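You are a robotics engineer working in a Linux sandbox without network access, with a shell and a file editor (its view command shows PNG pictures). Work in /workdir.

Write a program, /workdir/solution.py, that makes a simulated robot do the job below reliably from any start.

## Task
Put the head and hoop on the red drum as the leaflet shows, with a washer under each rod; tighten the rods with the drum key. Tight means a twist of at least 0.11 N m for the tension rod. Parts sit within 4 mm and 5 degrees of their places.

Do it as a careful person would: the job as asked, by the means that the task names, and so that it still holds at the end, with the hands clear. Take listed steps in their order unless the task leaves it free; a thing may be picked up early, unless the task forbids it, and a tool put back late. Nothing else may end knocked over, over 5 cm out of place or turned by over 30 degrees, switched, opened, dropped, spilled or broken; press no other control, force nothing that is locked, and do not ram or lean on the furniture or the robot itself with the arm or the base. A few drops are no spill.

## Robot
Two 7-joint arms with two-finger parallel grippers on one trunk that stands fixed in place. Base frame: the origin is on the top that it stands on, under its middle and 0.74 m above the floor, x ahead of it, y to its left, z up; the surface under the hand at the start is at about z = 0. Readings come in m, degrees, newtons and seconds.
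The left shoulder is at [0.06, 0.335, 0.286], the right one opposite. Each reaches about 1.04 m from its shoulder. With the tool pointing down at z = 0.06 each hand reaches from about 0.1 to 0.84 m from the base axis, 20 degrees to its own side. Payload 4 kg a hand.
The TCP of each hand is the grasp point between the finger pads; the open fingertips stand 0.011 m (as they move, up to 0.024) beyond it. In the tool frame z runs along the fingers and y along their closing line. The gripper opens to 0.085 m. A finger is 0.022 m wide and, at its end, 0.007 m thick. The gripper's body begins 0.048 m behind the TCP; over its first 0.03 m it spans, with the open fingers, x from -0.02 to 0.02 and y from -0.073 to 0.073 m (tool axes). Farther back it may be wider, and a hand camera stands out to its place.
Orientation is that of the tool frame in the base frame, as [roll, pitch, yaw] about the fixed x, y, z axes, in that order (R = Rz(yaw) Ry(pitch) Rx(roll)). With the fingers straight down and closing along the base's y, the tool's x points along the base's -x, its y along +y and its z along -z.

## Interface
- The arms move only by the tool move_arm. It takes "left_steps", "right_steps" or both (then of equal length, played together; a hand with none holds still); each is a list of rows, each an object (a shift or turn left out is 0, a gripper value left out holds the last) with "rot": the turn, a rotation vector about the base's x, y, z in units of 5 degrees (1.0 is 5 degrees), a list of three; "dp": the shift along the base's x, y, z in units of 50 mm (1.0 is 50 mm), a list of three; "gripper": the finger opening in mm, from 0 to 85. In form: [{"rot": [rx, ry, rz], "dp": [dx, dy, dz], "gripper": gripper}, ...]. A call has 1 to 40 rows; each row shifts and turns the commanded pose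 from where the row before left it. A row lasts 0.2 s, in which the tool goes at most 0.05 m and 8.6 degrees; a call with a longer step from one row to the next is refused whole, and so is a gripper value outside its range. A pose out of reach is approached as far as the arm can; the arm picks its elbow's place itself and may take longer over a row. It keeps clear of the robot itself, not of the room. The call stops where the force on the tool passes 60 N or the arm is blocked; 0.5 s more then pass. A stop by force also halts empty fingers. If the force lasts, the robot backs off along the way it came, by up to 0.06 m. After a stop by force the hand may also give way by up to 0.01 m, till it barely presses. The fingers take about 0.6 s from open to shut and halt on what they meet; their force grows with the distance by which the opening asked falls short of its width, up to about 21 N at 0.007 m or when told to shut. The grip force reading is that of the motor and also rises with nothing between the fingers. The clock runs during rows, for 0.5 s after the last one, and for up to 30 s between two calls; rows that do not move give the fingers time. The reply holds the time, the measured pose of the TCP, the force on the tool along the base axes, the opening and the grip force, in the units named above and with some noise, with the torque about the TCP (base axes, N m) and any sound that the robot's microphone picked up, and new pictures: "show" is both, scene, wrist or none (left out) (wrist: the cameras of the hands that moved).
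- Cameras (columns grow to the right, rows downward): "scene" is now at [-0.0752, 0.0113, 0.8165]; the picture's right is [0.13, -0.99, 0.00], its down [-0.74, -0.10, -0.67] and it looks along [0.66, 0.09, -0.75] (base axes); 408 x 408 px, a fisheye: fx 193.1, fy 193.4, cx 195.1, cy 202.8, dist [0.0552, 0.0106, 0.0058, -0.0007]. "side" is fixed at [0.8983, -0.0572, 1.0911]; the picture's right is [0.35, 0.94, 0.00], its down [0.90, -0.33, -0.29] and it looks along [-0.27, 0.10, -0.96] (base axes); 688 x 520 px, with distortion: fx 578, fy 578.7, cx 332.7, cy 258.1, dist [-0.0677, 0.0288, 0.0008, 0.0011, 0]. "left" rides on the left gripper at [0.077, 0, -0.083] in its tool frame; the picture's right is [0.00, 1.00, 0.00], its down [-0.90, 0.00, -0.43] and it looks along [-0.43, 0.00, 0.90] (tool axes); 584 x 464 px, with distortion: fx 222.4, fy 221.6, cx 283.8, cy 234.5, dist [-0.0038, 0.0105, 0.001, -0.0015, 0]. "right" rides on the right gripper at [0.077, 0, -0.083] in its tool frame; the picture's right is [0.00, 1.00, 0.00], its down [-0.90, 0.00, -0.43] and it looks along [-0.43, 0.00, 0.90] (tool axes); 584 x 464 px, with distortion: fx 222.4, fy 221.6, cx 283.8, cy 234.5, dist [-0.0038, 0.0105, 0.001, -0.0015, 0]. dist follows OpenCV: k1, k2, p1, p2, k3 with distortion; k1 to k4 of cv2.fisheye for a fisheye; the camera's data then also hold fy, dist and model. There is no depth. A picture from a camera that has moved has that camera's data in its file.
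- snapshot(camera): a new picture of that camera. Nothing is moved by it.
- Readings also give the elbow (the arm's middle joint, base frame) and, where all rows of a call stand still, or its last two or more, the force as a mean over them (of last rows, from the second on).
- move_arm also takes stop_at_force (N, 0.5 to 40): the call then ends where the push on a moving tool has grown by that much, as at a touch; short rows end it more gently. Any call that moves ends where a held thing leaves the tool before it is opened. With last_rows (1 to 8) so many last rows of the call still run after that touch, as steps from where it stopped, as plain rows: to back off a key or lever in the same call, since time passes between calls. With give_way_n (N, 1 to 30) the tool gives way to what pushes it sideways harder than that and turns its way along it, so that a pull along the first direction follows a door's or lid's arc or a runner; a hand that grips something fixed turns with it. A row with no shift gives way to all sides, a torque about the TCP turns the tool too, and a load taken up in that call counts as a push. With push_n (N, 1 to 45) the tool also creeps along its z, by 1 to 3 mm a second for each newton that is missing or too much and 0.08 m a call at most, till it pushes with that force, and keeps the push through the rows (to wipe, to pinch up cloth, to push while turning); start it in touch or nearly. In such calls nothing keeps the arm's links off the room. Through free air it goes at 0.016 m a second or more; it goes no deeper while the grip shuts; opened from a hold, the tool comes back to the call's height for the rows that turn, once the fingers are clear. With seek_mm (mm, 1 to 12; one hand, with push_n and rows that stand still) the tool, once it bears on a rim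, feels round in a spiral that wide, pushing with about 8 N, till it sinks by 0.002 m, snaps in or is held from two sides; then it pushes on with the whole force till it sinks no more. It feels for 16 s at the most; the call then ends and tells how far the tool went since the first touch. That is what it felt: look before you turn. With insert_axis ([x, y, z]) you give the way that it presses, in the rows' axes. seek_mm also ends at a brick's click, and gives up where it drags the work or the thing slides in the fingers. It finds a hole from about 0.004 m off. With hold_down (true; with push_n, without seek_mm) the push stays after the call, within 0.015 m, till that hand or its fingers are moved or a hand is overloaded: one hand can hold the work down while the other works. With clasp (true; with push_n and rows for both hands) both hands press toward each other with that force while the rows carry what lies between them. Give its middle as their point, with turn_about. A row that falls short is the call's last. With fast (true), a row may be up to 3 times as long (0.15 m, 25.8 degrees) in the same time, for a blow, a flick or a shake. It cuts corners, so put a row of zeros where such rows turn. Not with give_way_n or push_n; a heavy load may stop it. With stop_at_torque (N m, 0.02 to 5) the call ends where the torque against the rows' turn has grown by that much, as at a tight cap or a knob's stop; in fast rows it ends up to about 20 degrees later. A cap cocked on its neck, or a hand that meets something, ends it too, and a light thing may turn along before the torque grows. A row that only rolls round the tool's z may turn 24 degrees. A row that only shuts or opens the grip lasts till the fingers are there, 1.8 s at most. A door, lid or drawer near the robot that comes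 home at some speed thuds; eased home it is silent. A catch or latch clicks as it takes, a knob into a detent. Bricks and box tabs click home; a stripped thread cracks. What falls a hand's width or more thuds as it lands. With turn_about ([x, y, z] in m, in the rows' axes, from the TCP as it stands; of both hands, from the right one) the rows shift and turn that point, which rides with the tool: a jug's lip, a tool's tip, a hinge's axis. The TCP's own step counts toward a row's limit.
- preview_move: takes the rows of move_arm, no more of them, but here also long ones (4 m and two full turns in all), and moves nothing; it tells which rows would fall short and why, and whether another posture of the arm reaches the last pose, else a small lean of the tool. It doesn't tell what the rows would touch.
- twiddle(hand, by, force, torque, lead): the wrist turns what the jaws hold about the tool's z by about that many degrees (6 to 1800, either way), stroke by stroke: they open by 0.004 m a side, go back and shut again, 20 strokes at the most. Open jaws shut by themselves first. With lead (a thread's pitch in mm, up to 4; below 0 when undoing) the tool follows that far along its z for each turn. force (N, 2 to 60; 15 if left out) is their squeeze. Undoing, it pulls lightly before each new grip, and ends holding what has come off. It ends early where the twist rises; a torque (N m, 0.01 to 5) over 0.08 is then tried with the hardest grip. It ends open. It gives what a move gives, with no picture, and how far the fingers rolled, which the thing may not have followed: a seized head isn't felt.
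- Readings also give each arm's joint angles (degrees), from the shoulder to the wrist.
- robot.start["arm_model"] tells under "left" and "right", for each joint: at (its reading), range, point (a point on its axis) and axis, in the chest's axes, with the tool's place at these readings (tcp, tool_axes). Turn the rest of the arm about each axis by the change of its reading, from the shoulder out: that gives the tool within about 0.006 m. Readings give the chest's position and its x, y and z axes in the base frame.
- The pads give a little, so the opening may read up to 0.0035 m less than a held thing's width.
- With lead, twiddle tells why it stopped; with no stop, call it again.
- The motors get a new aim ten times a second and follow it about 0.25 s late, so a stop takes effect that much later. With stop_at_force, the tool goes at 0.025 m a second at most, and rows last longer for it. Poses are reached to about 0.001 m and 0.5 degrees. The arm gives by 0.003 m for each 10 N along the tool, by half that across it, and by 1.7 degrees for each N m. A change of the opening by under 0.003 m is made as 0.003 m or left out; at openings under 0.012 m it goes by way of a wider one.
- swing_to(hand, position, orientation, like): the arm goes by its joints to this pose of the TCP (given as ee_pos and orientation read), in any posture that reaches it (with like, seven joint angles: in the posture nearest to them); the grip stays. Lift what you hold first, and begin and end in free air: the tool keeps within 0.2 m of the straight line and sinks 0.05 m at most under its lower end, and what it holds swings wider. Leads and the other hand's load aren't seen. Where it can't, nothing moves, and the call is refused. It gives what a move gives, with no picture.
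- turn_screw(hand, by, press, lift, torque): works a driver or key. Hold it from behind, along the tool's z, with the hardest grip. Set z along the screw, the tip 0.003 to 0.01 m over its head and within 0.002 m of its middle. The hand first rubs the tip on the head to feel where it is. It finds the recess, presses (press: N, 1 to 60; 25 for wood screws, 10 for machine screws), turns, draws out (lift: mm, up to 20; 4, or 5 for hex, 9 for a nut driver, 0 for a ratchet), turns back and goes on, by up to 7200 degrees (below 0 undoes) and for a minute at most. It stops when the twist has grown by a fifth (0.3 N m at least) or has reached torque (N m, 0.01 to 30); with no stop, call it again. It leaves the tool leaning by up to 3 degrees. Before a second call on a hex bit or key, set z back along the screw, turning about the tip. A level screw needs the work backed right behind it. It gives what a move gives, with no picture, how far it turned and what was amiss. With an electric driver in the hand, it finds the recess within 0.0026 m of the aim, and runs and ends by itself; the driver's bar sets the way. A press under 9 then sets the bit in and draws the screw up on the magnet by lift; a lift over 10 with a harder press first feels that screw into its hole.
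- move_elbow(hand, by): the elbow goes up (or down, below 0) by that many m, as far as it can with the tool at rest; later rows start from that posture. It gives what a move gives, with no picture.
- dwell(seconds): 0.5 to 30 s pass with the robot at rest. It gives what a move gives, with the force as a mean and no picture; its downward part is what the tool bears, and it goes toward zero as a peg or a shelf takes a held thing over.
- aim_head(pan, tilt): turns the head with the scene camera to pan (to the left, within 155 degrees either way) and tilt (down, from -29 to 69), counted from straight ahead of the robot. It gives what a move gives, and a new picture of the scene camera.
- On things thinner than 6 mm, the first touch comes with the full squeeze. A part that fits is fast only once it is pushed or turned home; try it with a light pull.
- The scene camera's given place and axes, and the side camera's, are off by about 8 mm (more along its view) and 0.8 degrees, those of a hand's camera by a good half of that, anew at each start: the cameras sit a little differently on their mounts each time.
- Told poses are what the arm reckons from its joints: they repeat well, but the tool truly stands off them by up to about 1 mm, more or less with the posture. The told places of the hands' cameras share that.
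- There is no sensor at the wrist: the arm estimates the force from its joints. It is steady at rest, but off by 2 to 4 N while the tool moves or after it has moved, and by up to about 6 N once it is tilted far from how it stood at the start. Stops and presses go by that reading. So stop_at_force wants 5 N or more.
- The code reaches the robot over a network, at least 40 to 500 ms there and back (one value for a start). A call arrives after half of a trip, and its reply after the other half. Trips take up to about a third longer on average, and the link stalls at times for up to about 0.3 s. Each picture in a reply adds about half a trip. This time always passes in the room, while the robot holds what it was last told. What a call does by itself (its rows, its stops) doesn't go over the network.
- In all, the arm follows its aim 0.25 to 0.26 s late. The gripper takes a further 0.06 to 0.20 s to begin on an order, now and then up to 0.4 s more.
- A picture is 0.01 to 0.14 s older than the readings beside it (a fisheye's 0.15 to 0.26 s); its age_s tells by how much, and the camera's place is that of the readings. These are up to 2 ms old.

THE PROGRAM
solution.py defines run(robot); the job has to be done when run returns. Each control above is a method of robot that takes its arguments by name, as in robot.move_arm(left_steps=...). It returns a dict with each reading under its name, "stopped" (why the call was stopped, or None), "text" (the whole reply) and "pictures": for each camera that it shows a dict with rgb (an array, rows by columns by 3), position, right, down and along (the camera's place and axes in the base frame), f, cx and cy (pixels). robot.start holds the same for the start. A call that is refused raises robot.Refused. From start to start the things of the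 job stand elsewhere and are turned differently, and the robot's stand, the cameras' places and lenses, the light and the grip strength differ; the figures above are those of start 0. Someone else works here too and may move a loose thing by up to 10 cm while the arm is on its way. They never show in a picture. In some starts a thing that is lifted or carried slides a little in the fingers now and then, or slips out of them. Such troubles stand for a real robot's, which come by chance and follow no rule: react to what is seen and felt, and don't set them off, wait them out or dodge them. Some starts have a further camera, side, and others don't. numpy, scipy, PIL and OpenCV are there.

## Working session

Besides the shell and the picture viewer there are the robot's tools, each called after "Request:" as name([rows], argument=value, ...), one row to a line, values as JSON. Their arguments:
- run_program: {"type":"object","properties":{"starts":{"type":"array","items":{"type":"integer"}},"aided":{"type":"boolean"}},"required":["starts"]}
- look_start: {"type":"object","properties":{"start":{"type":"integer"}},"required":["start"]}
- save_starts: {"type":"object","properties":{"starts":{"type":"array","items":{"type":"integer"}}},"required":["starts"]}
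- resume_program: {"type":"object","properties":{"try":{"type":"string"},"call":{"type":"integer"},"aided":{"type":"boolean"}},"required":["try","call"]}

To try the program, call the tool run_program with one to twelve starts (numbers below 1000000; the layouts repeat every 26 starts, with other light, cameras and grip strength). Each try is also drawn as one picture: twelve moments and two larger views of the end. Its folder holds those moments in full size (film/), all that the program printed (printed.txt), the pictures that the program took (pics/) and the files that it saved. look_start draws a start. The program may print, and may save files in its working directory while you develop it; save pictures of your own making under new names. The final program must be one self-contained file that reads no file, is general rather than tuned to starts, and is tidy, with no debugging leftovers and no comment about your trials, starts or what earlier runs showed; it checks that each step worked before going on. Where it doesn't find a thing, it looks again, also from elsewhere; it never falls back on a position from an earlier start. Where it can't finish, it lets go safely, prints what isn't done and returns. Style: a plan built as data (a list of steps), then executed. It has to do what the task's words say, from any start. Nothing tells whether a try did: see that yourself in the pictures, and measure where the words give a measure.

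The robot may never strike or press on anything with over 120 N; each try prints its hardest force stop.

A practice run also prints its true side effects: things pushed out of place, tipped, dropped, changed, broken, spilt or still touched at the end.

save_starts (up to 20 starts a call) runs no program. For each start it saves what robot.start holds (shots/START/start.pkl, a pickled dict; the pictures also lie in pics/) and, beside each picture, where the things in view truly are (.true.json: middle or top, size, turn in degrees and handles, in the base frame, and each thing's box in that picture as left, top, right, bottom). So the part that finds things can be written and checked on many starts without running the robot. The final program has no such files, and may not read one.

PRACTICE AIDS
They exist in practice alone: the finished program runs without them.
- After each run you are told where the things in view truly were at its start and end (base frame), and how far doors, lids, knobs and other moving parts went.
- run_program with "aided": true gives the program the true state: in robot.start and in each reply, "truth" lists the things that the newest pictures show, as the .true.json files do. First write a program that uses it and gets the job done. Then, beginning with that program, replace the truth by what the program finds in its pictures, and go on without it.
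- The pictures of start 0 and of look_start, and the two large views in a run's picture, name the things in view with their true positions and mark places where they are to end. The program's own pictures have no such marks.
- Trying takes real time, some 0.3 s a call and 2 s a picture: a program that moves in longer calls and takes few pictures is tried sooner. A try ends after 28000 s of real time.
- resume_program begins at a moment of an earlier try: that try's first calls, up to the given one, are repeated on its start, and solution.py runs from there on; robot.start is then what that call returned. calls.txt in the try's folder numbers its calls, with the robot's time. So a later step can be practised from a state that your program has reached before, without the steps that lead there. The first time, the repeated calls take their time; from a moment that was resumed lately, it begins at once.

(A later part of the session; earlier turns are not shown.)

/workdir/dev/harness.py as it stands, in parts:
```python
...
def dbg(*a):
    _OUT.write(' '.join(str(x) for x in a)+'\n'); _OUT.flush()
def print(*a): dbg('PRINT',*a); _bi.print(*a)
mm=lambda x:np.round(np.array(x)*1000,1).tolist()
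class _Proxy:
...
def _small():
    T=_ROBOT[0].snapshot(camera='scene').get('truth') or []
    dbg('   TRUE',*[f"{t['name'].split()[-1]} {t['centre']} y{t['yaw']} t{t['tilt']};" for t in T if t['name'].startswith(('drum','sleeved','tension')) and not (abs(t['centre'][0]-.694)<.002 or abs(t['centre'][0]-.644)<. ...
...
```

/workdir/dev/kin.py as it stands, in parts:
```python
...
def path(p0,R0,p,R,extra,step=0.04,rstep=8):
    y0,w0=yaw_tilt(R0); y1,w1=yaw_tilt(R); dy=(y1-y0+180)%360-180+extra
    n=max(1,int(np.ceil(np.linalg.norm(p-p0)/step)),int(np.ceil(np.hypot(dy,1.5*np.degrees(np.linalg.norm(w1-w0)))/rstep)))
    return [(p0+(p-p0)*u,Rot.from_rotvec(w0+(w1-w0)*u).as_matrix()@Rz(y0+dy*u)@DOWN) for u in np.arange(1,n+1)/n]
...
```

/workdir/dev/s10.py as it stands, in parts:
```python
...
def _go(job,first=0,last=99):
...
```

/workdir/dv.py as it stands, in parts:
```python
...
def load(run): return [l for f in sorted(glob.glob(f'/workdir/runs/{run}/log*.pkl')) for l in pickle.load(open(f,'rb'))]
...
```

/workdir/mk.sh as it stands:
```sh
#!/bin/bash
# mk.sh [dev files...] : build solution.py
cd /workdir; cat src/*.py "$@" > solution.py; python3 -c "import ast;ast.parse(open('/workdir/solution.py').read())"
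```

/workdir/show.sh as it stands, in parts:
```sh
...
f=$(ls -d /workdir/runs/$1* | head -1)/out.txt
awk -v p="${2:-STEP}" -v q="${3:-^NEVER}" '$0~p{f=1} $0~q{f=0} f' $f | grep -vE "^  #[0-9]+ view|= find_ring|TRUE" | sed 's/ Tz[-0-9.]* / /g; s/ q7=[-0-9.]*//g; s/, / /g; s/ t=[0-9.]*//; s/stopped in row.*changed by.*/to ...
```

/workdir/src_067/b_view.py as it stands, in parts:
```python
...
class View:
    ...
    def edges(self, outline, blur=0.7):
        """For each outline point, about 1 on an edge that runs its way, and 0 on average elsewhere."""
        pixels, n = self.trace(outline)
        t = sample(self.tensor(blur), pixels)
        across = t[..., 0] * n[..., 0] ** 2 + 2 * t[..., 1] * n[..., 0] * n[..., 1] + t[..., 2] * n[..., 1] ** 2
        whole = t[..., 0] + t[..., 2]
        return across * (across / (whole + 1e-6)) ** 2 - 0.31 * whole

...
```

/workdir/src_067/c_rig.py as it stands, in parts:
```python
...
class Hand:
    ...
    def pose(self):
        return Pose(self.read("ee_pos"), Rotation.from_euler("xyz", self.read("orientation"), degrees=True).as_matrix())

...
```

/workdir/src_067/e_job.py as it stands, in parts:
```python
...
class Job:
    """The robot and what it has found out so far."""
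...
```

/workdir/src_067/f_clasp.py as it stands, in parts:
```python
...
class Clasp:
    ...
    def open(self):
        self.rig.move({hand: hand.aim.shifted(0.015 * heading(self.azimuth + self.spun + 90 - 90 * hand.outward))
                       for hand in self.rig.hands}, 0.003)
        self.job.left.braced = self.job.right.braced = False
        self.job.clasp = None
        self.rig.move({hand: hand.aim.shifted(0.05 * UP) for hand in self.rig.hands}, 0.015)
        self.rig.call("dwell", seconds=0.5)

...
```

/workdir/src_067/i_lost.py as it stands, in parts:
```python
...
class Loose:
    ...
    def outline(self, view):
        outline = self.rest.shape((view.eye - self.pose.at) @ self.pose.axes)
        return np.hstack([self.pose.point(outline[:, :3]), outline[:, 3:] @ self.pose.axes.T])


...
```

Request:
run_program(starts=[85,94,95,96,97,98,99,100,101,102,103,104], aided=false)

```text
start 85: the program ran to its end; ended at 754 s after 389 calls; force stops 0; side effects: none; picture: runs/067_start85/film.png
truly, at the start (base frame, m): drum shell middle [0.504, -0.034, 0.05], turned -89.0 degrees; drum head middle [0.56, -0.295, 0.069], turned 90.0 degrees; drum hoop middle [0.508, 0.228, 0.015], turned -2.0 degrees; sleeved washer middle [0.694, -0.17, 0.033], turned 90.0 degrees; sleeved washer middle [0.694, -0.132, 0.033], turned 90.0 degrees; sleeved washer middle [0.694, -0.094, 0.033], turned 90.0 degrees; sleeved washer middle [0.694, -0.056, 0.033], turned 90.0 degrees; tension rod middle [0.694, -0.018, 0.03], turned 90.0 degrees; tension rod middle [0.694, 0.02, 0.03], turned 90.0 degrees; tension rod middle [0.694, 0.058, 0.03], turned 90.0 degrees; tension rod middle [0.694, 0.096, 0.03], turned 90.0 degrees; leaflet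 middle [0.241, -0.052, 0.133], turned 96.0 degrees
truly, at the end (base frame, m): drum shell middle [0.504, -0.034, 0.05], turned -89.0 degrees; drum head middle [0.505, -0.034, 0.093], turned 90.0 degrees; drum hoop middle [0.505, -0.034, 0.098], turned 91.0 degrees; sleeved washer middle [0.59, 0.054, 0.097], turned 137.0 degrees; sleeved washer middle [0.418, 0.051, 0.097], turned -134.0 degrees; sleeved washer middle [0.664, -0.075, 0.006], turned -19.0 degrees; sleeved washer middle [0.694, -0.057, 0.033], turned 90.0 degrees; tension rod middle [0.694, -0.018, 0.03], turned 90.0 degrees; tension rod middle [0.694, 0.02, 0.03], turned 90.0 degrees; tension rod middle [0.694, 0.058, 0.03], turned 90.0 degrees; tension rod middle [0.694, 0.096, 0.03], turned 90.0 degrees; yellow patch lead middle [0.415, 0.532, 0.004]; microphone barrel middle [0.34, -0.63, 0.052], turned -90.0 degrees; yellow patch plug middle [0.276, 0.508, 0.008], turned -90.0 degrees; yellow patch plug middle [0.276, 0.556, 0.008], turned -90.0 degrees; green patch lead middle [0.415, 0.625, 0.004]
put washer 3 on its ear: a part slipped from the fingers
put washer 3 on its ear: a part slipped from the fingers
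put washer 3 on its ear: a part slipped from the fingers
put washer 3 on its ear: a part slipped from the fingers
Not done: put washer 3 on its ear; put washer 4 on its ear; put rod 1 into its lug; put rod 2 into its lug; put rod 3 into its lug; put rod 4 into its lug; run rod 1 down; run rod 2 down; run rod 3 down; run rod 4 down; tighten rod 4; tighten rod 2; tighten rod 1; tighten rod 3; put the key back; move the hands clear

start 94: the program ran to its end; ended at 1438 s after 600 calls; force stops 0; side effects: none; picture: runs/067_start94/film.png
truly, at the start (base frame, m): drum shell middle [0.522, 0.025, 0.05], turned 104.0 degrees; drum head middle [0.56, -0.295, 0.069], turned 90.0 degrees; drum hoop middle [0.494, 0.31, 0.015], turned -13.0 degrees; sleeved washer middle [0.694, -0.17, 0.033], turned 90.0 degrees; sleeved washer middle [0.694, -0.132, 0.033], turned 90.0 degrees; sleeved washer middle [0.694, -0.094, 0.033], turned 90.0 degrees; sleeved washer middle [0.694, -0.056, 0.033], turned 90.0 degrees; tension rod middle [0.694, -0.018, 0.03], turned 90.0 degrees; tension rod middle [0.694, 0.02, 0.03], turned 90.0 degrees; tension rod middle [0.694, 0.058, 0.03], turned 90.0 degrees; tension rod middle [0.694, 0.096, 0.03], turned 90.0 degrees; microphone barrel middle [0.34, -0.63, 0.052], turned -90.0 degrees; leaflet middle [0.216, 0.0, 0.133], turned 83.0 degrees; microphone body middle [0.37, -0.73, 0.024], turned -90.0 degrees; drum key middle [0.694, 0.145, 0.05], turned -180.0 degrees; shock washer middle [0.26, -0.74, 0.007], turned -90.0 degrees
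truly, at the end (base frame, m): drum shell middle [0.521, 0.026, 0.05], turned 104.0 degrees; drum head middle [0.521, 0.026, 0.093], turned 90.0 degrees; drum hoop middle [0.521, 0.026, 0.098], turned 14.0 degrees; sleeved washer middle [0.584, 0.13, 0.097], turned 147.0 degrees; sleeved washer middle [0.417, 0.089, 0.097], turned -123.0 degrees; sleeved washer middle [0.458, -0.078, 0.097], turned -33.0 degrees; sleeved washer middle [0.626, -0.038, 0.097], turned 57.0 degrees; tension rod middle [0.585, 0.13, 0.083], turned 98.0 degrees; tension rod middle [0.458, -0.079, 0.083], turned -82.0 degrees; tension rod middle [0.626, -0.037, 0.083], turned 3.0 degrees; yellow patch lead middle [0.415, 0.532, 0.004]; microphone barrel middle [0.34, -0.63, 0.052], turned -90.0 degrees; yellow patch plug middle [0.276, 0.508, 0.008], turned -90.0 degrees; green patch lead middle [0.415, 0.625, 0.004]; yellow patch plug middle [0.276, 0.556, 0.008], turned -90.0 degrees; green patch plug middle [0.276, 0.601, 0.008], turned -90.0 degrees
The drum is assembled.

start 95: the program ran to its end; ended at 1553 s after 736 calls; force stops 0; side effects: none; picture: runs/067_start95/film.png
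truly, at the start (base frame, m): drum shell middle [0.488, -0.043, 0.05], turned 174.0 degrees; drum head middle [0.56, -0.295, 0.069], turned 90.0 degrees; drum hoop middle [0.517, 0.357, 0.015], turned -5.0 degrees; sleeved washer middle [0.694, -0.17, 0.033], turned 90.0 degrees; sleeved washer middle [0.694, -0.132, 0.033], turned 90.0 degrees; sleeved washer middle [0.694, -0.094, 0.033], turned 90.0 degrees; sleeved washer middle [0.694, -0.056, 0.033], turned 90.0 degrees; tension rod middle [0.694, -0.018, 0.03], turned 90.0 degrees; tension rod middle [0.694, 0.02, 0.03], turned 90.0 degrees; tension rod middle [0.694, 0.058, 0.03], turned 90.0 degrees; tension rod middle [0.694, 0.096, 0.03], turned 90.0 degrees; leaflet middle [0.236, -0.01, 0.133], turned 83.0 degrees; drum key middle [0.694, 0.145, 0.05], turned -180.0 degrees
truly, at the end (base frame, m): drum shell middle [0.488, -0.041, 0.05], turned 173.0 degrees; drum head middle [0.487, -0.04, 0.093], turned 74.0 degrees; drum hoop middle [0.488, -0.04, 0.098], turned -7.0 degrees; sleeved washer middle [0.584, 0.034, 0.097], turned 127.0 degrees; sleeved washer middle [0.413, 0.055, 0.097], turned -142.0 degrees; sleeved washer middle [0.392, -0.116, 0.097], turned -58.0 degrees; sleeved washer middle [0.563, -0.137, 0.097], turned -53.0 degrees; tension rod middle [0.584, 0.034, 0.083], turned 79.0 degrees; tension rod middle [0.412, 0.055, 0.083], turned 169.0 degrees; tension rod middle [0.392, -0.117, 0.083], turned -108.0 degrees; tension rod middle [0.563, -0.137, 0.083], turned -18.0 degrees; yellow patch lead middle [0.415, 0.532, 0.004]; microphone barrel middle [0.34, -0.63, 0.052], turned -90.0 degrees; yellow patch plug middle [0.276, 0.508, 0.008], turned -90.0 degrees; green patch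 lead middle [0.415, 0.625, 0.004]; yellow patch plug middle [0.276, 0.556, 0.008], turned -90.0 degrees
put rod 2 into its lug: a part slipped from the fingers
put rod 4 into its lug: a part slipped from the fingers
tighten rod 3: a part slipped from the fingers
The drum is assembled.

start 96: the program ran to its end; ended at 1308 s after 627 calls; force stops 0; side effects: none; picture: runs/067_start96/film.png
truly, at the start (base frame, m): drum shell middle [0.524, -0.066, 0.05], turned -178.0 degrees; drum head middle [0.56, -0.295, 0.069], turned 90.0 degrees; drum hoop middle [0.554, 0.322, 0.015], turned -156.0 degrees; sleeved washer middle [0.694, -0.17, 0.033], turned 90.0 degrees; sleeved washer middle [0.694, -0.132, 0.033], turned 90.0 degrees; sleeved washer middle [0.694, -0.094, 0.033], turned 90.0 degrees; sleeved washer middle [0.694, -0.056, 0.033], turned 90.0 degrees; tension rod middle [0.694, -0.018, 0.03], turned 90.0 degrees; tension rod middle [0.694, 0.02, 0.03], turned 90.0 degrees; tension rod middle [0.694, 0.058, 0.03], turned 90.0 degrees; tension rod middle [0.694, 0.096, 0.03], turned 90.0 degrees; leaflet middle [0.221, -0.022, 0.133], turned 102.0 degrees
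truly, at the end (base frame, m): drum shell middle [0.524, -0.066, 0.05], turned -180.0 degrees; drum head middle [0.524, -0.065, 0.093], turned 73.0 degrees; drum hoop middle [0.524, -0.066, 0.098], turned -180.0 degrees; sleeved washer middle [0.61, 0.021, 0.097], turned 123.0 degrees; sleeved washer middle [0.437, 0.02, 0.097], turned -140.0 degrees; sleeved washer middle [0.438, -0.153, 0.097], turned -57.0 degrees; sleeved washer middle [0.611, -0.151, 0.097], turned 47.0 degrees; tension rod middle [0.609, 0.021, 0.083], turned 87.0 degrees; tension rod middle [0.437, 0.02, 0.083], turned 168.0 degrees; tension rod middle [0.438, -0.153, 0.083], turned -99.0 degrees; tension rod middle [0.611, -0.152, 0.083], turned -19.0 degrees; yellow patch lead middle [0.415, 0.532, 0.004]; microphone barrel middle [0.34, -0.63, 0.052], turned -90.0 degrees; yellow patch plug middle [0.276, 0.508, 0.008], turned -90.0 degrees; yellow patch plug middle [0.276, 0.556, 0.008], turned -90.0 degrees; green patch lead middle [0.415, 0.625, 0.004]
The drum is assembled.

start 97: the program ran to its end; ended at 1285 s after 634 calls; force stops 0; side effects: none; picture: runs/067_start97/film.png
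truly, at the start (base frame, m): drum shell middle [0.522, 0.005, 0.05], turned -165.0 degrees; drum head middle [0.56, -0.295, 0.069], turned 90.0 degrees; drum hoop middle [0.551, 0.362, 0.015], turned 178.0 degrees; sleeved washer middle [0.694, -0.17, 0.033], turned 90.0 degrees; sleeved washer middle [0.694, -0.132, 0.033], turned 90.0 degrees; sleeved washer middle [0.694, -0.094, 0.033], turned 90.0 degrees; sleeved washer middle [0.694, -0.056, 0.033], turned 90.0 degrees; tension rod middle [0.694, -0.018, 0.03], turned 90.0 degrees; tension rod middle [0.694, 0.02, 0.03], turned 90.0 degrees; tension rod middle [0.694, 0.058, 0.03], turned 90.0 degrees; tension rod middle [0.694, 0.096, 0.03], turned 90.0 degrees; leaflet middle [0.211, 0.016, 0.133], turned 95.0 degrees; drum key middle [0.694, 0.145, 0.05], turned -180.0 degrees
truly, at the end (base frame, m): drum shell middle [0.521, 0.006, 0.05], turned -166.0 degrees; drum head middle [0.521, 0.007, 0.093], turned 89.0 degrees; drum hoop middle [0.521, 0.006, 0.098], turned -166.0 degrees; sleeved washer middle [0.585, 0.11, 0.097], turned 151.0 degrees; sleeved washer middle [0.417, 0.069, 0.097], turned -123.0 degrees; sleeved washer middle [0.458, -0.098, 0.097], turned -33.0 degrees; sleeved washer middle [0.625, -0.057, 0.097], turned 57.0 degrees; tension rod middle [0.584, 0.11, 0.083], turned 99.0 degrees; tension rod middle [0.417, 0.069, 0.083], turned -164.0 degrees; tension rod middle [0.458, -0.099, 0.083], turned -74.0 degrees; tension rod middle [0.625, -0.058, 0.083], turned -4.0 degrees; yellow patch lead middle [0.415, 0.532, 0.004]; microphone barrel middle [0.34, -0.63, 0.052], turned -90.0 degrees; yellow patch plug middle [0.276, 0.508, 0.008], turned -90.0 degrees; yellow patch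 plug middle [0.276, 0.556, 0.008], turned -90.0 degrees; green patch lead middle [0.415, 0.625, 0.004]
The drum is assembled.

start 98: the program ran to its end; ended at 1221 s after 640 calls; force stops 0; side effects: none; picture: runs/067_start98/film.png
truly, at the start (base frame, m): drum shell middle [0.491, 0.076, 0.05], turned 171.0 degrees; drum head middle [0.56, -0.295, 0.069], turned 90.0 degrees; drum hoop middle [0.463, 0.367, 0.015], turned -93.0 degrees; sleeved washer middle [0.694, -0.17, 0.033], turned 90.0 degrees; sleeved washer middle [0.694, -0.132, 0.033], turned 90.0 degrees; sleeved washer middle [0.694, -0.094, 0.033], turned 90.0 degrees; sleeved washer middle [0.694, -0.056, 0.033], turned 90.0 degrees; tension rod middle [0.694, -0.018, 0.03], turned 90.0 degrees; tension rod middle [0.694, 0.02, 0.03], turned 90.0 degrees; tension rod middle [0.694, 0.058, 0.03], turned 90.0 degrees; tension rod middle [0.694, 0.096, 0.03], turned 90.0 degrees; leaflet middle [0.263, -0.073, 0.133], turned 90.0 degrees; drum key middle [0.694, 0.145, 0.05], turned -180.0 degrees; yellow patch plug middle [0.276, 0.508, 0.008], turned -90.0 degrees; yellow patch lead middle [0.415, 0.532, 0.004]
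truly, at the end (base frame, m): drum shell middle [0.49, 0.077, 0.05], turned 171.0 degrees; drum head middle [0.49, 0.077, 0.093], turned 89.0 degrees; drum hoop middle [0.49, 0.077, 0.098], turned -9.0 degrees; sleeved washer middle [0.589, 0.148, 0.097], turned 124.0 degrees; sleeved washer middle [0.418, 0.175, 0.097], turned -146.0 degrees; sleeved washer middle [0.391, 0.006, 0.097], turned -56.0 degrees; sleeved washer middle [0.561, -0.022, 0.097], turned -52.0 degrees; tension rod middle [0.589, 0.148, 0.083], turned 76.0 degrees; tension rod middle [0.418, 0.175, 0.083], turned 167.0 degrees; tension rod middle [0.391, 0.005, 0.083], turned -111.0 degrees; tension rod middle [0.561, -0.022, 0.083], turned -20.0 degrees; yellow patch lead middle [0.415, 0.532, 0.004]; microphone barrel middle [0.34, -0.63, 0.052], turned -90.0 degrees; yellow patch plug middle [0.276, 0.508, 0.008], turned -90.0 degrees; yellow patch plug middle [0.276, 0.556, 0.008], turned -90.0 degrees; green patch lead middle [0.415, 0.625, 0.004]
The drum is assembled.

start 99: the program ran to its end; ended at 1144 s after 586 calls; force stops 0; side effects: none; picture: runs/067_start99/film.png
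truly, at the start (base frame, m): drum shell middle [0.524, 0.02, 0.05], turned 90.0 degrees; drum head middle [0.56, -0.295, 0.069], turned 90.0 degrees; drum hoop middle [0.485, 0.352, 0.015], turned 5.0 degrees; sleeved washer middle [0.694, -0.17, 0.033], turned 90.0 degrees; sleeved washer middle [0.694, -0.132, 0.033], turned 90.0 degrees; sleeved washer middle [0.694, -0.094, 0.033], turned 90.0 degrees; sleeved washer middle [0.694, -0.056, 0.033], turned 90.0 degrees; tension rod middle [0.694, -0.018, 0.03], turned 90.0 degrees; tension rod middle [0.694, 0.02, 0.03], turned 90.0 degrees; tension rod middle [0.694, 0.058, 0.03], turned 90.0 degrees; tension rod middle [0.694, 0.096, 0.03], turned 90.0 degrees; leaflet middle [0.233, -0.022, 0.133], turned 90.0 degrees; drum key middle [0.694, 0.145, 0.05], turned -180.0 degrees; yellow patch lead middle [0.415, 0.532, 0.004]; yellow patch plug middle [0.276, 0.508, 0.008], turned -90.0 degrees
truly, at the end (base frame, m): drum shell middle [0.524, 0.02, 0.05], turned 89.0 degrees; drum head middle [0.523, 0.02, 0.093], turned 90.0 degrees; drum hoop middle [0.523, 0.021, 0.098], turned -1.0 degrees; sleeved washer middle [0.611, 0.106, 0.097], turned 134.0 degrees; sleeved washer middle [0.438, 0.107, 0.097], turned -134.0 degrees; sleeved washer middle [0.436, -0.065, 0.097], turned -47.0 degrees; sleeved washer middle [0.609, -0.067, 0.097], turned -48.0 degrees; tension rod middle [0.611, 0.105, 0.083], turned 85.0 degrees; tension rod middle [0.438, 0.107, 0.083], turned 177.0 degrees; tension rod middle [0.436, -0.065, 0.083], turned -96.0 degrees; tension rod middle [0.609, -0.067, 0.083], turned -3.0 degrees; yellow patch lead middle [0.415, 0.532, 0.004]; microphone barrel middle [0.34, -0.63,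 0.052], turned -90.0 degrees; yellow patch plug middle [0.276, 0.508, 0.008], turned -90.0 degrees; yellow patch plug middle [0.276, 0.556, 0.008], turned -90.0 degrees; green patch lead middle [0.415, 0.625, 0.004]
The drum is assembled.

start 100: the program ran to its end; ended at 1543 s after 698 calls; force stops 0; side effects: none; picture: runs/067_start100/film.png
truly, at the start (base frame, m): drum shell middle [0.513, 0.019, 0.05], turned -66.0 degrees; drum head middle [0.56, -0.295, 0.069], turned 90.0 degrees; drum hoop middle [0.514, 0.329, 0.015], turned -89.0 degrees; sleeved washer middle [0.694, -0.17, 0.033], turned 90.0 degrees; sleeved washer middle [0.694, -0.132, 0.033], turned 90.0 degrees; sleeved washer middle [0.694, -0.094, 0.033], turned 90.0 degrees; sleeved washer middle [0.694, -0.056, 0.033], turned 90.0 degrees; tension rod middle [0.694, -0.018, 0.03], turned 90.0 degrees; tension rod middle [0.694, 0.02, 0.03], turned 90.0 degrees; tension rod middle [0.694, 0.058, 0.03], turned 90.0 degrees; tension rod middle [0.694, 0.096, 0.03], turned 90.0 degrees; leaflet middle [0.243, -0.026, 0.133], turned 94.0 degrees; drum key middle [0.694, 0.145, 0.05], turned -180.0 degrees
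truly, at the end (base frame, m): drum shell middle [0.51, 0.021, 0.05], turned -66.0 degrees; drum head middle [0.51, 0.02, 0.093], turned 89.0 degrees; drum hoop middle [0.51, 0.021, 0.098], turned -66.0 degrees; sleeved washer middle [0.554, 0.134, 0.097], turned 159.0 degrees; sleeved washer middle [0.396, 0.065, 0.097], turned -111.0 degrees; sleeved washer middle [0.466, -0.093, 0.097], turned -25.0 degrees; sleeved washer middle [0.623, -0.023, 0.097], turned -22.0 degrees; tension rod middle [0.554, 0.134, 0.083], turned 115.0 degrees; tension rod middle [0.396, 0.065, 0.083], turned -153.0 degrees; tension rod middle [0.466, -0.093, 0.083], turned -71.0 degrees; tension rod middle [0.623, -0.024, 0.083], turned 13.0 degrees; yellow patch lead middle [0.415, 0.532, 0.004]; microphone barrel middle [0.34, -0.63, 0.052], turned -90.0 degrees; yellow patch plug middle [0.276, 0.508, 0.008], turned -90.0 degrees; green patch lead middle [0.415, 0.625, 0.004]; yellow patch plug middle [0.276, 0.556, 0.008], turned -90.0 degrees
put rod 1 into its lug: a part slipped from the fingers
run rod 2 down: a part slipped from the fingers
tighten rod 1: the key is no longer in the fingers
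The drum is assembled.

start 101: the program ran to its end; ended at 1448 s after 610 calls; force stops 0; side effects: none; picture: runs/067_start101/film.png
truly, at the start (base frame, m): drum shell middle [0.504, 0.034, 0.05], turned -155.0 degrees; drum head middle [0.56, -0.295, 0.069], turned 90.0 degrees; drum hoop middle [0.59, 0.355, 0.015], turned 173.0 degrees; sleeved washer middle [0.694, -0.17, 0.033], turned 90.0 degrees; sleeved washer middle [0.694, -0.132, 0.033], turned 90.0 degrees; sleeved washer middle [0.694, -0.094, 0.033], turned 90.0 degrees; sleeved washer middle [0.694, -0.056, 0.033], turned 90.0 degrees; tension rod middle [0.694, -0.018, 0.03], turned 90.0 degrees; tension rod middle [0.694, 0.02, 0.03], turned 90.0 degrees; tension rod middle [0.694, 0.058, 0.03], turned 90.0 degrees; tension rod middle [0.694, 0.096, 0.03], turned 90.0 degrees; leaflet middle [0.203, -0.022, 0.133], turned 85.0 degrees; drum key middle [0.694, 0.145, 0.05], turned -180.0 degrees
truly, at the end (base frame, m): drum shell middle [0.504, 0.035, 0.05], turned -155.0 degrees; drum head middle [0.504, 0.036, 0.093], turned 89.0 degrees; drum hoop middle [0.504, 0.036, 0.098], turned -155.0 degrees; sleeved washer middle [0.546, 0.15, 0.097], turned 159.0 degrees; sleeved washer middle [0.39, 0.078, 0.097], turned -112.0 degrees; sleeved washer middle [0.461, -0.079, 0.097], turned -23.0 degrees; sleeved washer middle [0.618, -0.007, 0.097], turned -21.0 degrees; tension rod middle [0.546, 0.15, 0.083], turned 110.0 degrees; tension rod middle [0.389, 0.078, 0.083], turned -169.0 degrees; tension rod middle [0.461, -0.079, 0.083], turned -71.0 degrees; tension rod middle [0.618, -0.007, 0.083], turned 21.0 degrees; yellow patch lead middle [0.415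, 0.532, 0.004]; microphone barrel middle [0.34, -0.63, 0.052], turned -90.0 degrees; yellow patch plug middle [0.276, 0.508, 0.008], turned -90.0 degrees; green patch lead middle [0.415, 0.625, 0.004]; yellow patch plug middle [0.276, 0.556, 0.008], turned -90.0 degrees
The drum is assembled.

start 102: the program ran to its end; ended at 1182 s after 605 calls; force stops 0; side effects: none; picture: runs/067_start102/film.png
truly, at the start (base frame, m): drum shell middle [0.459, 0.026, 0.05], turned -141.0 degrees; drum head middle [0.51, -0.295, 0.069], turned 90.0 degrees; drum hoop middle [0.512, 0.316, 0.015], turned 12.0 degrees; sleeved washer middle [0.644, -0.17, 0.033], turned 90.0 degrees; sleeved washer middle [0.644, -0.132, 0.033], turned 90.0 degrees; sleeved washer middle [0.644, -0.094, 0.033], turned 90.0 degrees; sleeved washer middle [0.644, -0.056, 0.033], turned 90.0 degrees; tension rod middle [0.644, -0.018, 0.03], turned 90.0 degrees; tension rod middle [0.644, 0.02, 0.03], turned 90.0 degrees; tension rod middle [0.644, 0.058, 0.03], turned 90.0 degrees; tension rod middle [0.644, 0.096, 0.03], turned 90.0 degrees; drum key middle [0.644, 0.145, 0.05], turned -180.0 degrees; leaflet middle [0.177, 0.013, 0.133], turned 86.0 degrees
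truly, at the end (base frame, m): drum shell middle [0.459, 0.026, 0.05], turned -142.0 degrees; drum head middle [0.458, 0.026, 0.093], turned 88.0 degrees; drum hoop middle [0.458, 0.025, 0.098], turned 38.0 degrees; sleeved washer middle [0.473, 0.147, 0.097], turned 176.0 degrees; sleeved washer middle [0.338, 0.04, 0.097], turned -98.0 degrees; sleeved washer middle [0.444, -0.096, 0.097], turned -8.0 degrees; sleeved washer middle [0.58, 0.011, 0.097], turned -8.0 degrees; tension rod middle [0.474, 0.147, 0.083], turned 123.0 degrees; tension rod middle [0.338, 0.04, 0.083], turned -145.0 degrees; tension rod middle [0.444, -0.096, 0.083], turned -58.0 degrees; tension rod middle [0.58, 0.011, 0.083], turned 27.0 degrees; yellow patch lead middle [0.365, 0.532, 0.004]; microphone barrel middle [0.29, -0.63, 0.052], turned -90.0 degrees; green patch lead middle [0.365, 0.625, 0.004]; yellow patch plug middle [0.226, 0.508, 0.008], turned -90.0 degrees; yellow patch plug middle [0.226, 0.556, 0.008], turned -90.0 degrees
The drum is assembled.

start 103: the program ran to its end; ended at 1392 s after 671 calls; force stops 0; side effects: none; picture: runs/067_start103/film.png
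truly, at the start (base frame, m): drum shell middle [0.54, -0.04, 0.05], turned -85.0 degrees; drum head middle [0.56, -0.295, 0.069], turned 90.0 degrees; drum hoop middle [0.593, 0.308, 0.015], turned -1.0 degrees; sleeved washer middle [0.694, -0.17, 0.033], turned 90.0 degrees; sleeved washer middle [0.694, -0.132, 0.033], turned 90.0 degrees; sleeved washer middle [0.694, -0.094, 0.033], turned 90.0 degrees; sleeved washer middle [0.694, -0.056, 0.033], turned 90.0 degrees; tension rod middle [0.694, -0.018, 0.03], turned 90.0 degrees; tension rod middle [0.694, 0.02, 0.03], turned 90.0 degrees; tension rod middle [0.694, 0.058, 0.03], turned 90.0 degrees; tension rod middle [0.694, 0.096, 0.03], turned 90.0 degrees; leaflet middle [0.284, 0.096, 0.133], turned 80.0 degrees; drum key middle [0.694, 0.145, 0.05], turned -180.0 degrees; yellow patch lead middle [0.415, 0.532, 0.004]; yellow patch plug middle [0.276, 0.508, 0.008], turned -90.0 degrees
truly, at the end (base frame, m): drum shell middle [0.537, -0.042, 0.05], turned -85.0 degrees; drum head middle [0.538, -0.041, 0.093], turned 90.0 degrees; drum hoop middle [0.537, -0.041, 0.098], turned 5.0 degrees; sleeved washer middle [0.616, 0.052, 0.097], turned 142.0 degrees; sleeved washer middle [0.444, 0.037, 0.097], turned -130.0 degrees; sleeved washer middle [0.459, -0.135, 0.097], turned -38.0 degrees; sleeved washer middle [0.631, -0.12, 0.097], turned 40.0 degrees; tension rod middle [0.616, 0.051, 0.083], turned 76.0 degrees; tension rod middle [0.444, 0.037, 0.083], turned 166.0 degrees; tension rod middle [0.459, -0.135, 0.083], turned -90.0 degrees; tension rod middle [0.631, -0.12, 0.083], turned -14.0 degrees; yellow patch lead middle [0.415, 0.532, 0.004]; microphone barrel middle [0.34, -0.63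, 0.052], turned -90.0 degrees; yellow patch plug middle [0.276, 0.508, 0.008], turned -90.0 degrees; green patch lead middle [0.415, 0.625, 0.004]; yellow patch plug middle [0.276, 0.556, 0.008], turned -90.0 degrees
The drum is assembled.

start 104: the program ran to its end; ended at 1251 s after 649 calls; force stops 0; side effects: none; picture: runs/067_start104/film.png
truly, at the start (base frame, m): drum shell middle [0.511, -0.05, 0.05], turned 80.0 degrees; drum head middle [0.56, -0.295, 0.069], turned 90.0 degrees; drum hoop middle [0.556, 0.313, 0.015], turned -84.0 degrees; sleeved washer middle [0.694, -0.17, 0.033], turned 90.0 degrees; sleeved washer middle [0.694, -0.132, 0.033], turned 90.0 degrees; sleeved washer middle [0.694, -0.094, 0.033], turned 90.0 degrees; sleeved washer middle [0.694, -0.056, 0.033], turned 90.0 degrees; tension rod middle [0.694, -0.018, 0.03], turned 90.0 degrees; tension rod middle [0.694, 0.02, 0.03], turned 90.0 degrees; tension rod middle [0.694, 0.058, 0.03], turned 90.0 degrees; tension rod middle [0.694, 0.096, 0.03], turned 90.0 degrees; drum key middle [0.694, 0.145, 0.05], turned -180.0 degrees; leaflet middle [0.224, 0.027, 0.133], turned 100.0 degrees
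truly, at the end (base frame, m): drum shell middle [0.511, -0.049, 0.05], turned 80.0 degrees; drum head middle [0.511, -0.048, 0.093], turned 75.0 degrees; drum hoop middle [0.511, -0.049, 0.098], turned -100.0 degrees; sleeved washer middle [0.61, 0.021, 0.097], turned 124.0 degrees; sleeved washer middle [0.441, 0.051, 0.097], turned -143.0 degrees; sleeved washer middle [0.411, -0.118, 0.097], turned -61.0 degrees; sleeved washer middle [0.581, -0.149, 0.097], turned 34.0 degrees; tension rod middle [0.611, 0.021, 0.083], turned 70.0 degrees; tension rod middle [0.441, 0.051, 0.083], turned 164.0 degrees; tension rod middle [0.411, -0.118, 0.083], turned -106.0 degrees; tension rod middle [0.581, -0.149, 0.083], turned -15.0 degrees; yellow patch lead middle [0.415, 0.532, 0.004]; microphone barrel middle [0.34, -0.63, 0.052], turned -90.0 degrees; yellow patch plug middle [0.276, 0.508, 0.008], turned -90.0 degrees; yellow patch plug middle [0.276, 0.556, 0.008], turned -90.0 degrees; green patch lead middle [0.415, 0.625, 0.004]
put rod 2 into its lug: a part slipped from the fingers
The drum is assembled.
```

```bash
cd /workdir && cat > dev/s19.py <<'E'
for _n in ('identify',):
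    def _mk(f):
        def g(views,part,place):
            r=f(views,part,place)
            dbg('IDENT',mm(place),None if r is None else (mm(r.pose.at),r.rest.tilt,f'{np.mean([v.edges(r.outline(v)).mean() for v in views]):.2f}')); return r
        return g
    globals()[_n]=_mk(globals()[_n])
_rec0=recover
def recover(job):
    _small(); _rec0(job)
def run(robot):
    robot=_ROBOT[0]=_Proxy(robot); _go(Job(robot),0,10)
E
./mk.sh dev/harness.py dev/s10.py dev/s19.py; python3 - <<'E'
import glob,json,os
for f in sorted(glob.glob('/workdir/runs/067_start85/pics/*.json'),key=lambda f:int(os.path.basename(f).split('_')[0]))[52:]:
    j=json.load(open(f)); print(os.path.basename(f)[:-5],[round(x,2) for x in j['position']],end='; ')
E
```

```text
186_right [0.5, -0.05, 0.34]; 188_right [0.49, -0.03, 0.33]; 190_right [0.49, 0.02, 0.27]; 193_right [0.55, -0.07, 0.27]; 195_right [0.76, -0.1, 0.17]; 197_right [0.71, -0.1, 0.19]; 209_left [0.38, -0.17, 0.24]; 211_left [0.41, -0.13, 0.25]; 221_right [0.5, -0.04, 0.33]; 223_right [0.45, 0.02, 0.29]; 226_right [0.43, -0.06, 0.29]; 228_right [0.42, -0.17, 0.3]; 230_right [0.59, -0.17, 0.3]; 232_right [0.66, -0.04, 0.3]; 235_left [0.73, 0.04, 0.28]; 238_left [0.59, 0.1, 0.3]; 240_left [0.43, 0.1, 0.3]; 243_right [0.7, -0.04, 0.26]; 245_right [0.68, -0.12, 0.24]; 249_left [0.57, 0.11, 0.26]; 251_left [0.63, 0.06, 0.26]; 253_left [0.73, 0.04, 0.28]; 257_right [0.71, -0.02, 0.26]; 259_right [0.69, -0.1, 0.25]; 270_right [0.46, -0.0, 0.44]; 272_right [0.5, -0.05, 0.34]; 274_right [0.49, -0.03, 0.34]; 276_right [0.49, 0.02, 0.27]; 278_right [0.55, -0.07, 0.27]; 281_right [0.76, -0.09, 0.17]; 283_right [0.71, -0.1, 0.19]; 293_left [0.38, -0.17, 0.24]; 295_left [0.41, -0.13, 0.25]; 307_right [0.51, -0.04, 0.33]; 309_right [0.45, 0.02, 0.29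]; 311_right [0.43, -0.06, 0.29]; 314_right [0.43, -0.18, 0.3]; 316_right [0.59, -0.17, 0.3]; 318_right [0.67, -0.04, 0.3]; 321_left [0.72, 0.04, 0.28]; 323_left [0.59, 0.1, 0.3]; 325_left [0.43, 0.1, 0.3]; 329_right [0.69, -0.04, 0.26]; 331_right [0.67, -0.12, 0.24]; 334_left [0.56, 0.11, 0.26]; 336_left [0.63, 0.06, 0.26]; 339_right [0.37, -0.1, 0.26]; 342_right [0.35, -0.02, 0.28]; 345_left [0.72, 0.04, 0.28]; 348_right [0.71, -0.02, 0.26]; 350_right [0.7, -0.1, 0.26]; 362_right [0.46, 0.0, 0.44]; 364_right [0.5, -0.05, 0.34]; 366_right [0.49, -0.03, 0.34]; 368_right [0.49, 0.02, 0.27]; 371_right [0.55, -0.07, 0.27]; 373_right [0.76, -0.09, 0.17]; 375_right [0.71, -0.09, 0.19]; 384_left [0.38, -0.17, 0.24]; 386_left [0.41, -0.13, 0.25]; 397_right [0.51, -0.04, 0.33]; 399_right [0.43, -0.17, 0.3]; 401_right [0.59, -0.17, 0.3]; 403_right [0.67, -0.04, 0.3]; 406_left [0.73, 0.04, 0.28]; 408_left [0.58, 0.1, 0.3]; 410_left [0.42, 0.1, 0.3]; 414_right [0.7, -0.04, 0.26]; 416_right [0.67, -0.12, 0.24]; 419_left [0.56, 0.11, 0.26]; 421_left [0.63, 0.06, 0.26]; 423_left [0.73, 0.04, 0.28]; 426_right [0.7, -0.02, 0.26]; 429_right [0.69, -0.1, 0.26]; 
```

Request:
run_program(starts=[85], aided=true)

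```text
start 85: the program ran to its end; ended at 309 s after 178 calls; force stops 0; side effects: none; picture: runs/068_start85/film.png
truly, at the start (base frame, m): drum shell middle [0.504, -0.034, 0.05], turned -89.0 degrees; drum head middle [0.56, -0.295, 0.069], turned 90.0 degrees; drum hoop middle [0.508, 0.228, 0.015], turned -2.0 degrees; sleeved washer middle [0.694, -0.17, 0.033], turned 90.0 degrees; sleeved washer middle [0.694, -0.132, 0.033], turned 90.0 degrees; sleeved washer middle [0.694, -0.094, 0.033], turned 90.0 degrees; sleeved washer middle [0.694, -0.056, 0.033], turned 90.0 degrees; tension rod middle [0.694, -0.018, 0.03], turned 90.0 degrees; tension rod middle [0.694, 0.02, 0.03], turned 90.0 degrees; tension rod middle [0.694, 0.058, 0.03], turned 90.0 degrees; tension rod middle [0.694, 0.096, 0.03], turned 90.0 degrees; leaflet middle [0.241, -0.052, 0.133], turned 96.0 degrees
truly, at the end (base frame, m): drum shell middle [0.504, -0.034, 0.05], turned -89.0 degrees; drum head middle [0.505, -0.035, 0.093], turned 90.0 degrees; drum hoop middle [0.505, -0.035, 0.098], turned 91.0 degrees; sleeved washer middle [0.59, 0.053, 0.097], turned 136.0 degrees; sleeved washer middle [0.418, 0.05, 0.097], turned -134.0 degrees; sleeved washer middle [0.42, -0.124, 0.097], turned -44.0 degrees; sleeved washer middle [0.593, -0.12, 0.097], turned -44.0 degrees; tension rod middle [0.694, -0.018, 0.03], turned 90.0 degrees; tension rod middle [0.694, 0.02, 0.03], turned 90.0 degrees; tension rod middle [0.694, 0.058, 0.03], turned 90.0 degrees; tension rod middle [0.694, 0.096, 0.03], turned 90.0 degrees; yellow patch lead middle [0.415, 0.532, 0.004]; drum key middle [0.694, 0.145, 0.05], turned -180.0 degrees; yellow patch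 plug middle [0.276, 0.508, 0.008], turned -90.0 degrees; green patch lead middle [0.415, 0.625, 0.004]; yellow patch plug middle [0.276, 0.556, 0.008], turned -90.0 degrees
```

```bash
cd /workdir && r=$(ls -d runs/*_start85 | tail -1); awk '/STEP 9/{f=1} f' $r/out.txt | grep -vE "= find_ring|view [0-9]+ (left|right)|FLAT|= find_turn|with_ears|resting_hoop" | sed 's/ Tz[-0-9.]* / /g; s/, / /g; s/ t=[0-9.]*//; s/ q7=[-0-9.]*//g' | cut -c1-260 | head -110
```

```text
STEP 9 put washer 3 on its ear real 275 robot 248.7
  #144 31 r [695.8 -96.6 79.1] [-180.0 -9.8 0.0] F[-0.5 1.0 1.1] w26.0 
   = washer_shape [694.6 -95.8 30.0] d(rad,tan)=[-0.6 -0.3] match 0.79 view 48
  #146 4 r [695.1 -95.8 65.2] [-180.0 -9.8 0.0] F[0.8 0.4 1.0] w26.0 
  #147 4 r [695.2 -95.7 57.0] [-180.0 -9.8 0.0] F[2.8 1.1 1.7] w26.0 
  #148 1 r [695.3 -95.8 57.3] [-180.0 -9.8 0.0] F[2.9 0.9 2.1] w14.1 
  #149 3 r [694.8 -96.0 71.6] [-180.0 -9.8 0.0] F[1.5 0.9 -0.7] w14.1 
  #150 29 r [436.6 -109.0 156.2] [179.9 -10.1 -133.8] F[1.7 0.8 1.4] w14.1 
  #152 3 r [421.5 -124.4 155.8] [179.9 -10.1 -133.8] F[-1.0 -1.1 -0.1] w14.1 
   = bare_ear [421.4 -123.6 94.0] d(rad,tan)=[-0.8 -0.1] match 0.44 view 50
  #154 5 r [421.0 -124.4 131.1] [179.9 -10.1 -133.8] F[-0.7 0.7 1.0] w14.1 
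  #155 5 r [421.2 -124.8 122.1] [179.9 -10.1 -133.8] F[1.3 1.9 4.1] w14.1 
  #156 1 r [420.9 -125.0 121.7] [179.9 -10.1 -133.8] F[-0.2 1.1 0.5] w25.2 
  #157 3 r [421.3 -124.7 151.6] [179.9 -10.0 -133.8] F[-0.2 1.5 -1.1] w25.2 
  #158 5 r [407.2 -139.4 146.2] [179.9 -10.0 -133.8] F[-0.5 0.2 2.3] w39.9 
STEP 10 put washer 4 on its ear real 310 robot 276.0
  #160 40 r [694.2 -58.4 80.0] [-179.9 -10.0 90.0] F[-1.2 1.9 -2.2] w26.0 
  #161 2 r [693.7 -58.3 80.2] [-179.9 -10.0 90.0] F[0.1 1.5 -1.8] w26.0 
   = washer_shape [694.9 -57.2 30.0] d(rad,tan)=[-0.4 0.3] match 0.57 view 52
  #163 4 r [695.5 -57.0 64.1] [-179.9 -9.9 90.0] F[1.2 0.2 2.1] w26.0 
  #164 3 r [695.3 -57.1 65.8] [-179.9 -9.9 90.0] F[2.0 0.9 1.0] w26.0 
  #165 5 r [694.9 -57.1 56.4] [-179.9 -9.9 90.0] F[0.7 0.6 2.9] w26.0 
  #166 1 r [694.7 -57.2 57.6] [-179.9 -9.9 90.0] F[1.4 0.3 1.1] w14.1 
  #167 3 r [694.7 -57.3 71.7] [-179.9 -10.0 90.0] F[1.4 1.4 -1.4] w14.1 
  #168 29 r [577.0 -104.5 156.5] [-179.8 -9.8 -43.9] F[0.2 1.2 0.7] w14.1 
  #170 3 r [593.5 -120.0 155.9] [-179.8 -9.8 -43.9] F[0.5 0.4 0.3] w14.1 
   = bare_ear [594.0 -120.8 94.0] d(rad,tan)=[0.7 0.2] match 0.33 view 54
  #172 5 r [594.3 -120.5 131.1] [-179.8 -9.8 -43.9] F[2.3 0.7 1.2] w14.1 
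  #173 3 r [594.1 -120.6 130.7] [-179.8 -9.8 -43.9] F[0.2 2.3 1.1] w14.1 
  #174 5 r [594.2 -121.3 122.4] [-179.8 -9.9 -43.9] F[0.7 2.2 1.4] w14.1 
  #175 1 r [594.2 -121.3 122.3] [-179.8 -9.9 -43.9] F[0.8 1.9 1.3] w25.2 
  #176 3 r [593.7 -121.2 151.9] [-179.8 -9.8 -43.9] F[0.4 -0.6 -1.5] w25.2 
  #177 5 r [608.5 -133.4 145.2] [-179.8 -9.8 -43.9] F[0.3 -0.2 2.3] w39.9 
```

```bash
cd /workdir && cp final_067.py solution.py && wc -l solution.py && ls src && ls runs | tail -20 && cat mk.sh
```

```text
2114 solution.py
a_base.py
b_view.py
c_rig.py
d_find.py
e_job.py
f_clasp.py
g_small.py
h_key.py
i_lost.py
y_plan.py
z_run.py
065_start89
065_start90
065_start91
065_start92
065_start93
066_start83
066_start85
067_start100
067_start101
067_start102
067_start103
067_start104
067_start85
067_start94
067_start95
067_start96
067_start97
067_start98
067_start99
068_start85
#!/bin/bash
# mk.sh [dev files...] : build solution.py
cd /workdir; cat src/*.py "$@" > solution.py; python3 -c "import ast;ast.parse(open('/workdir/solution.py').read())"
```

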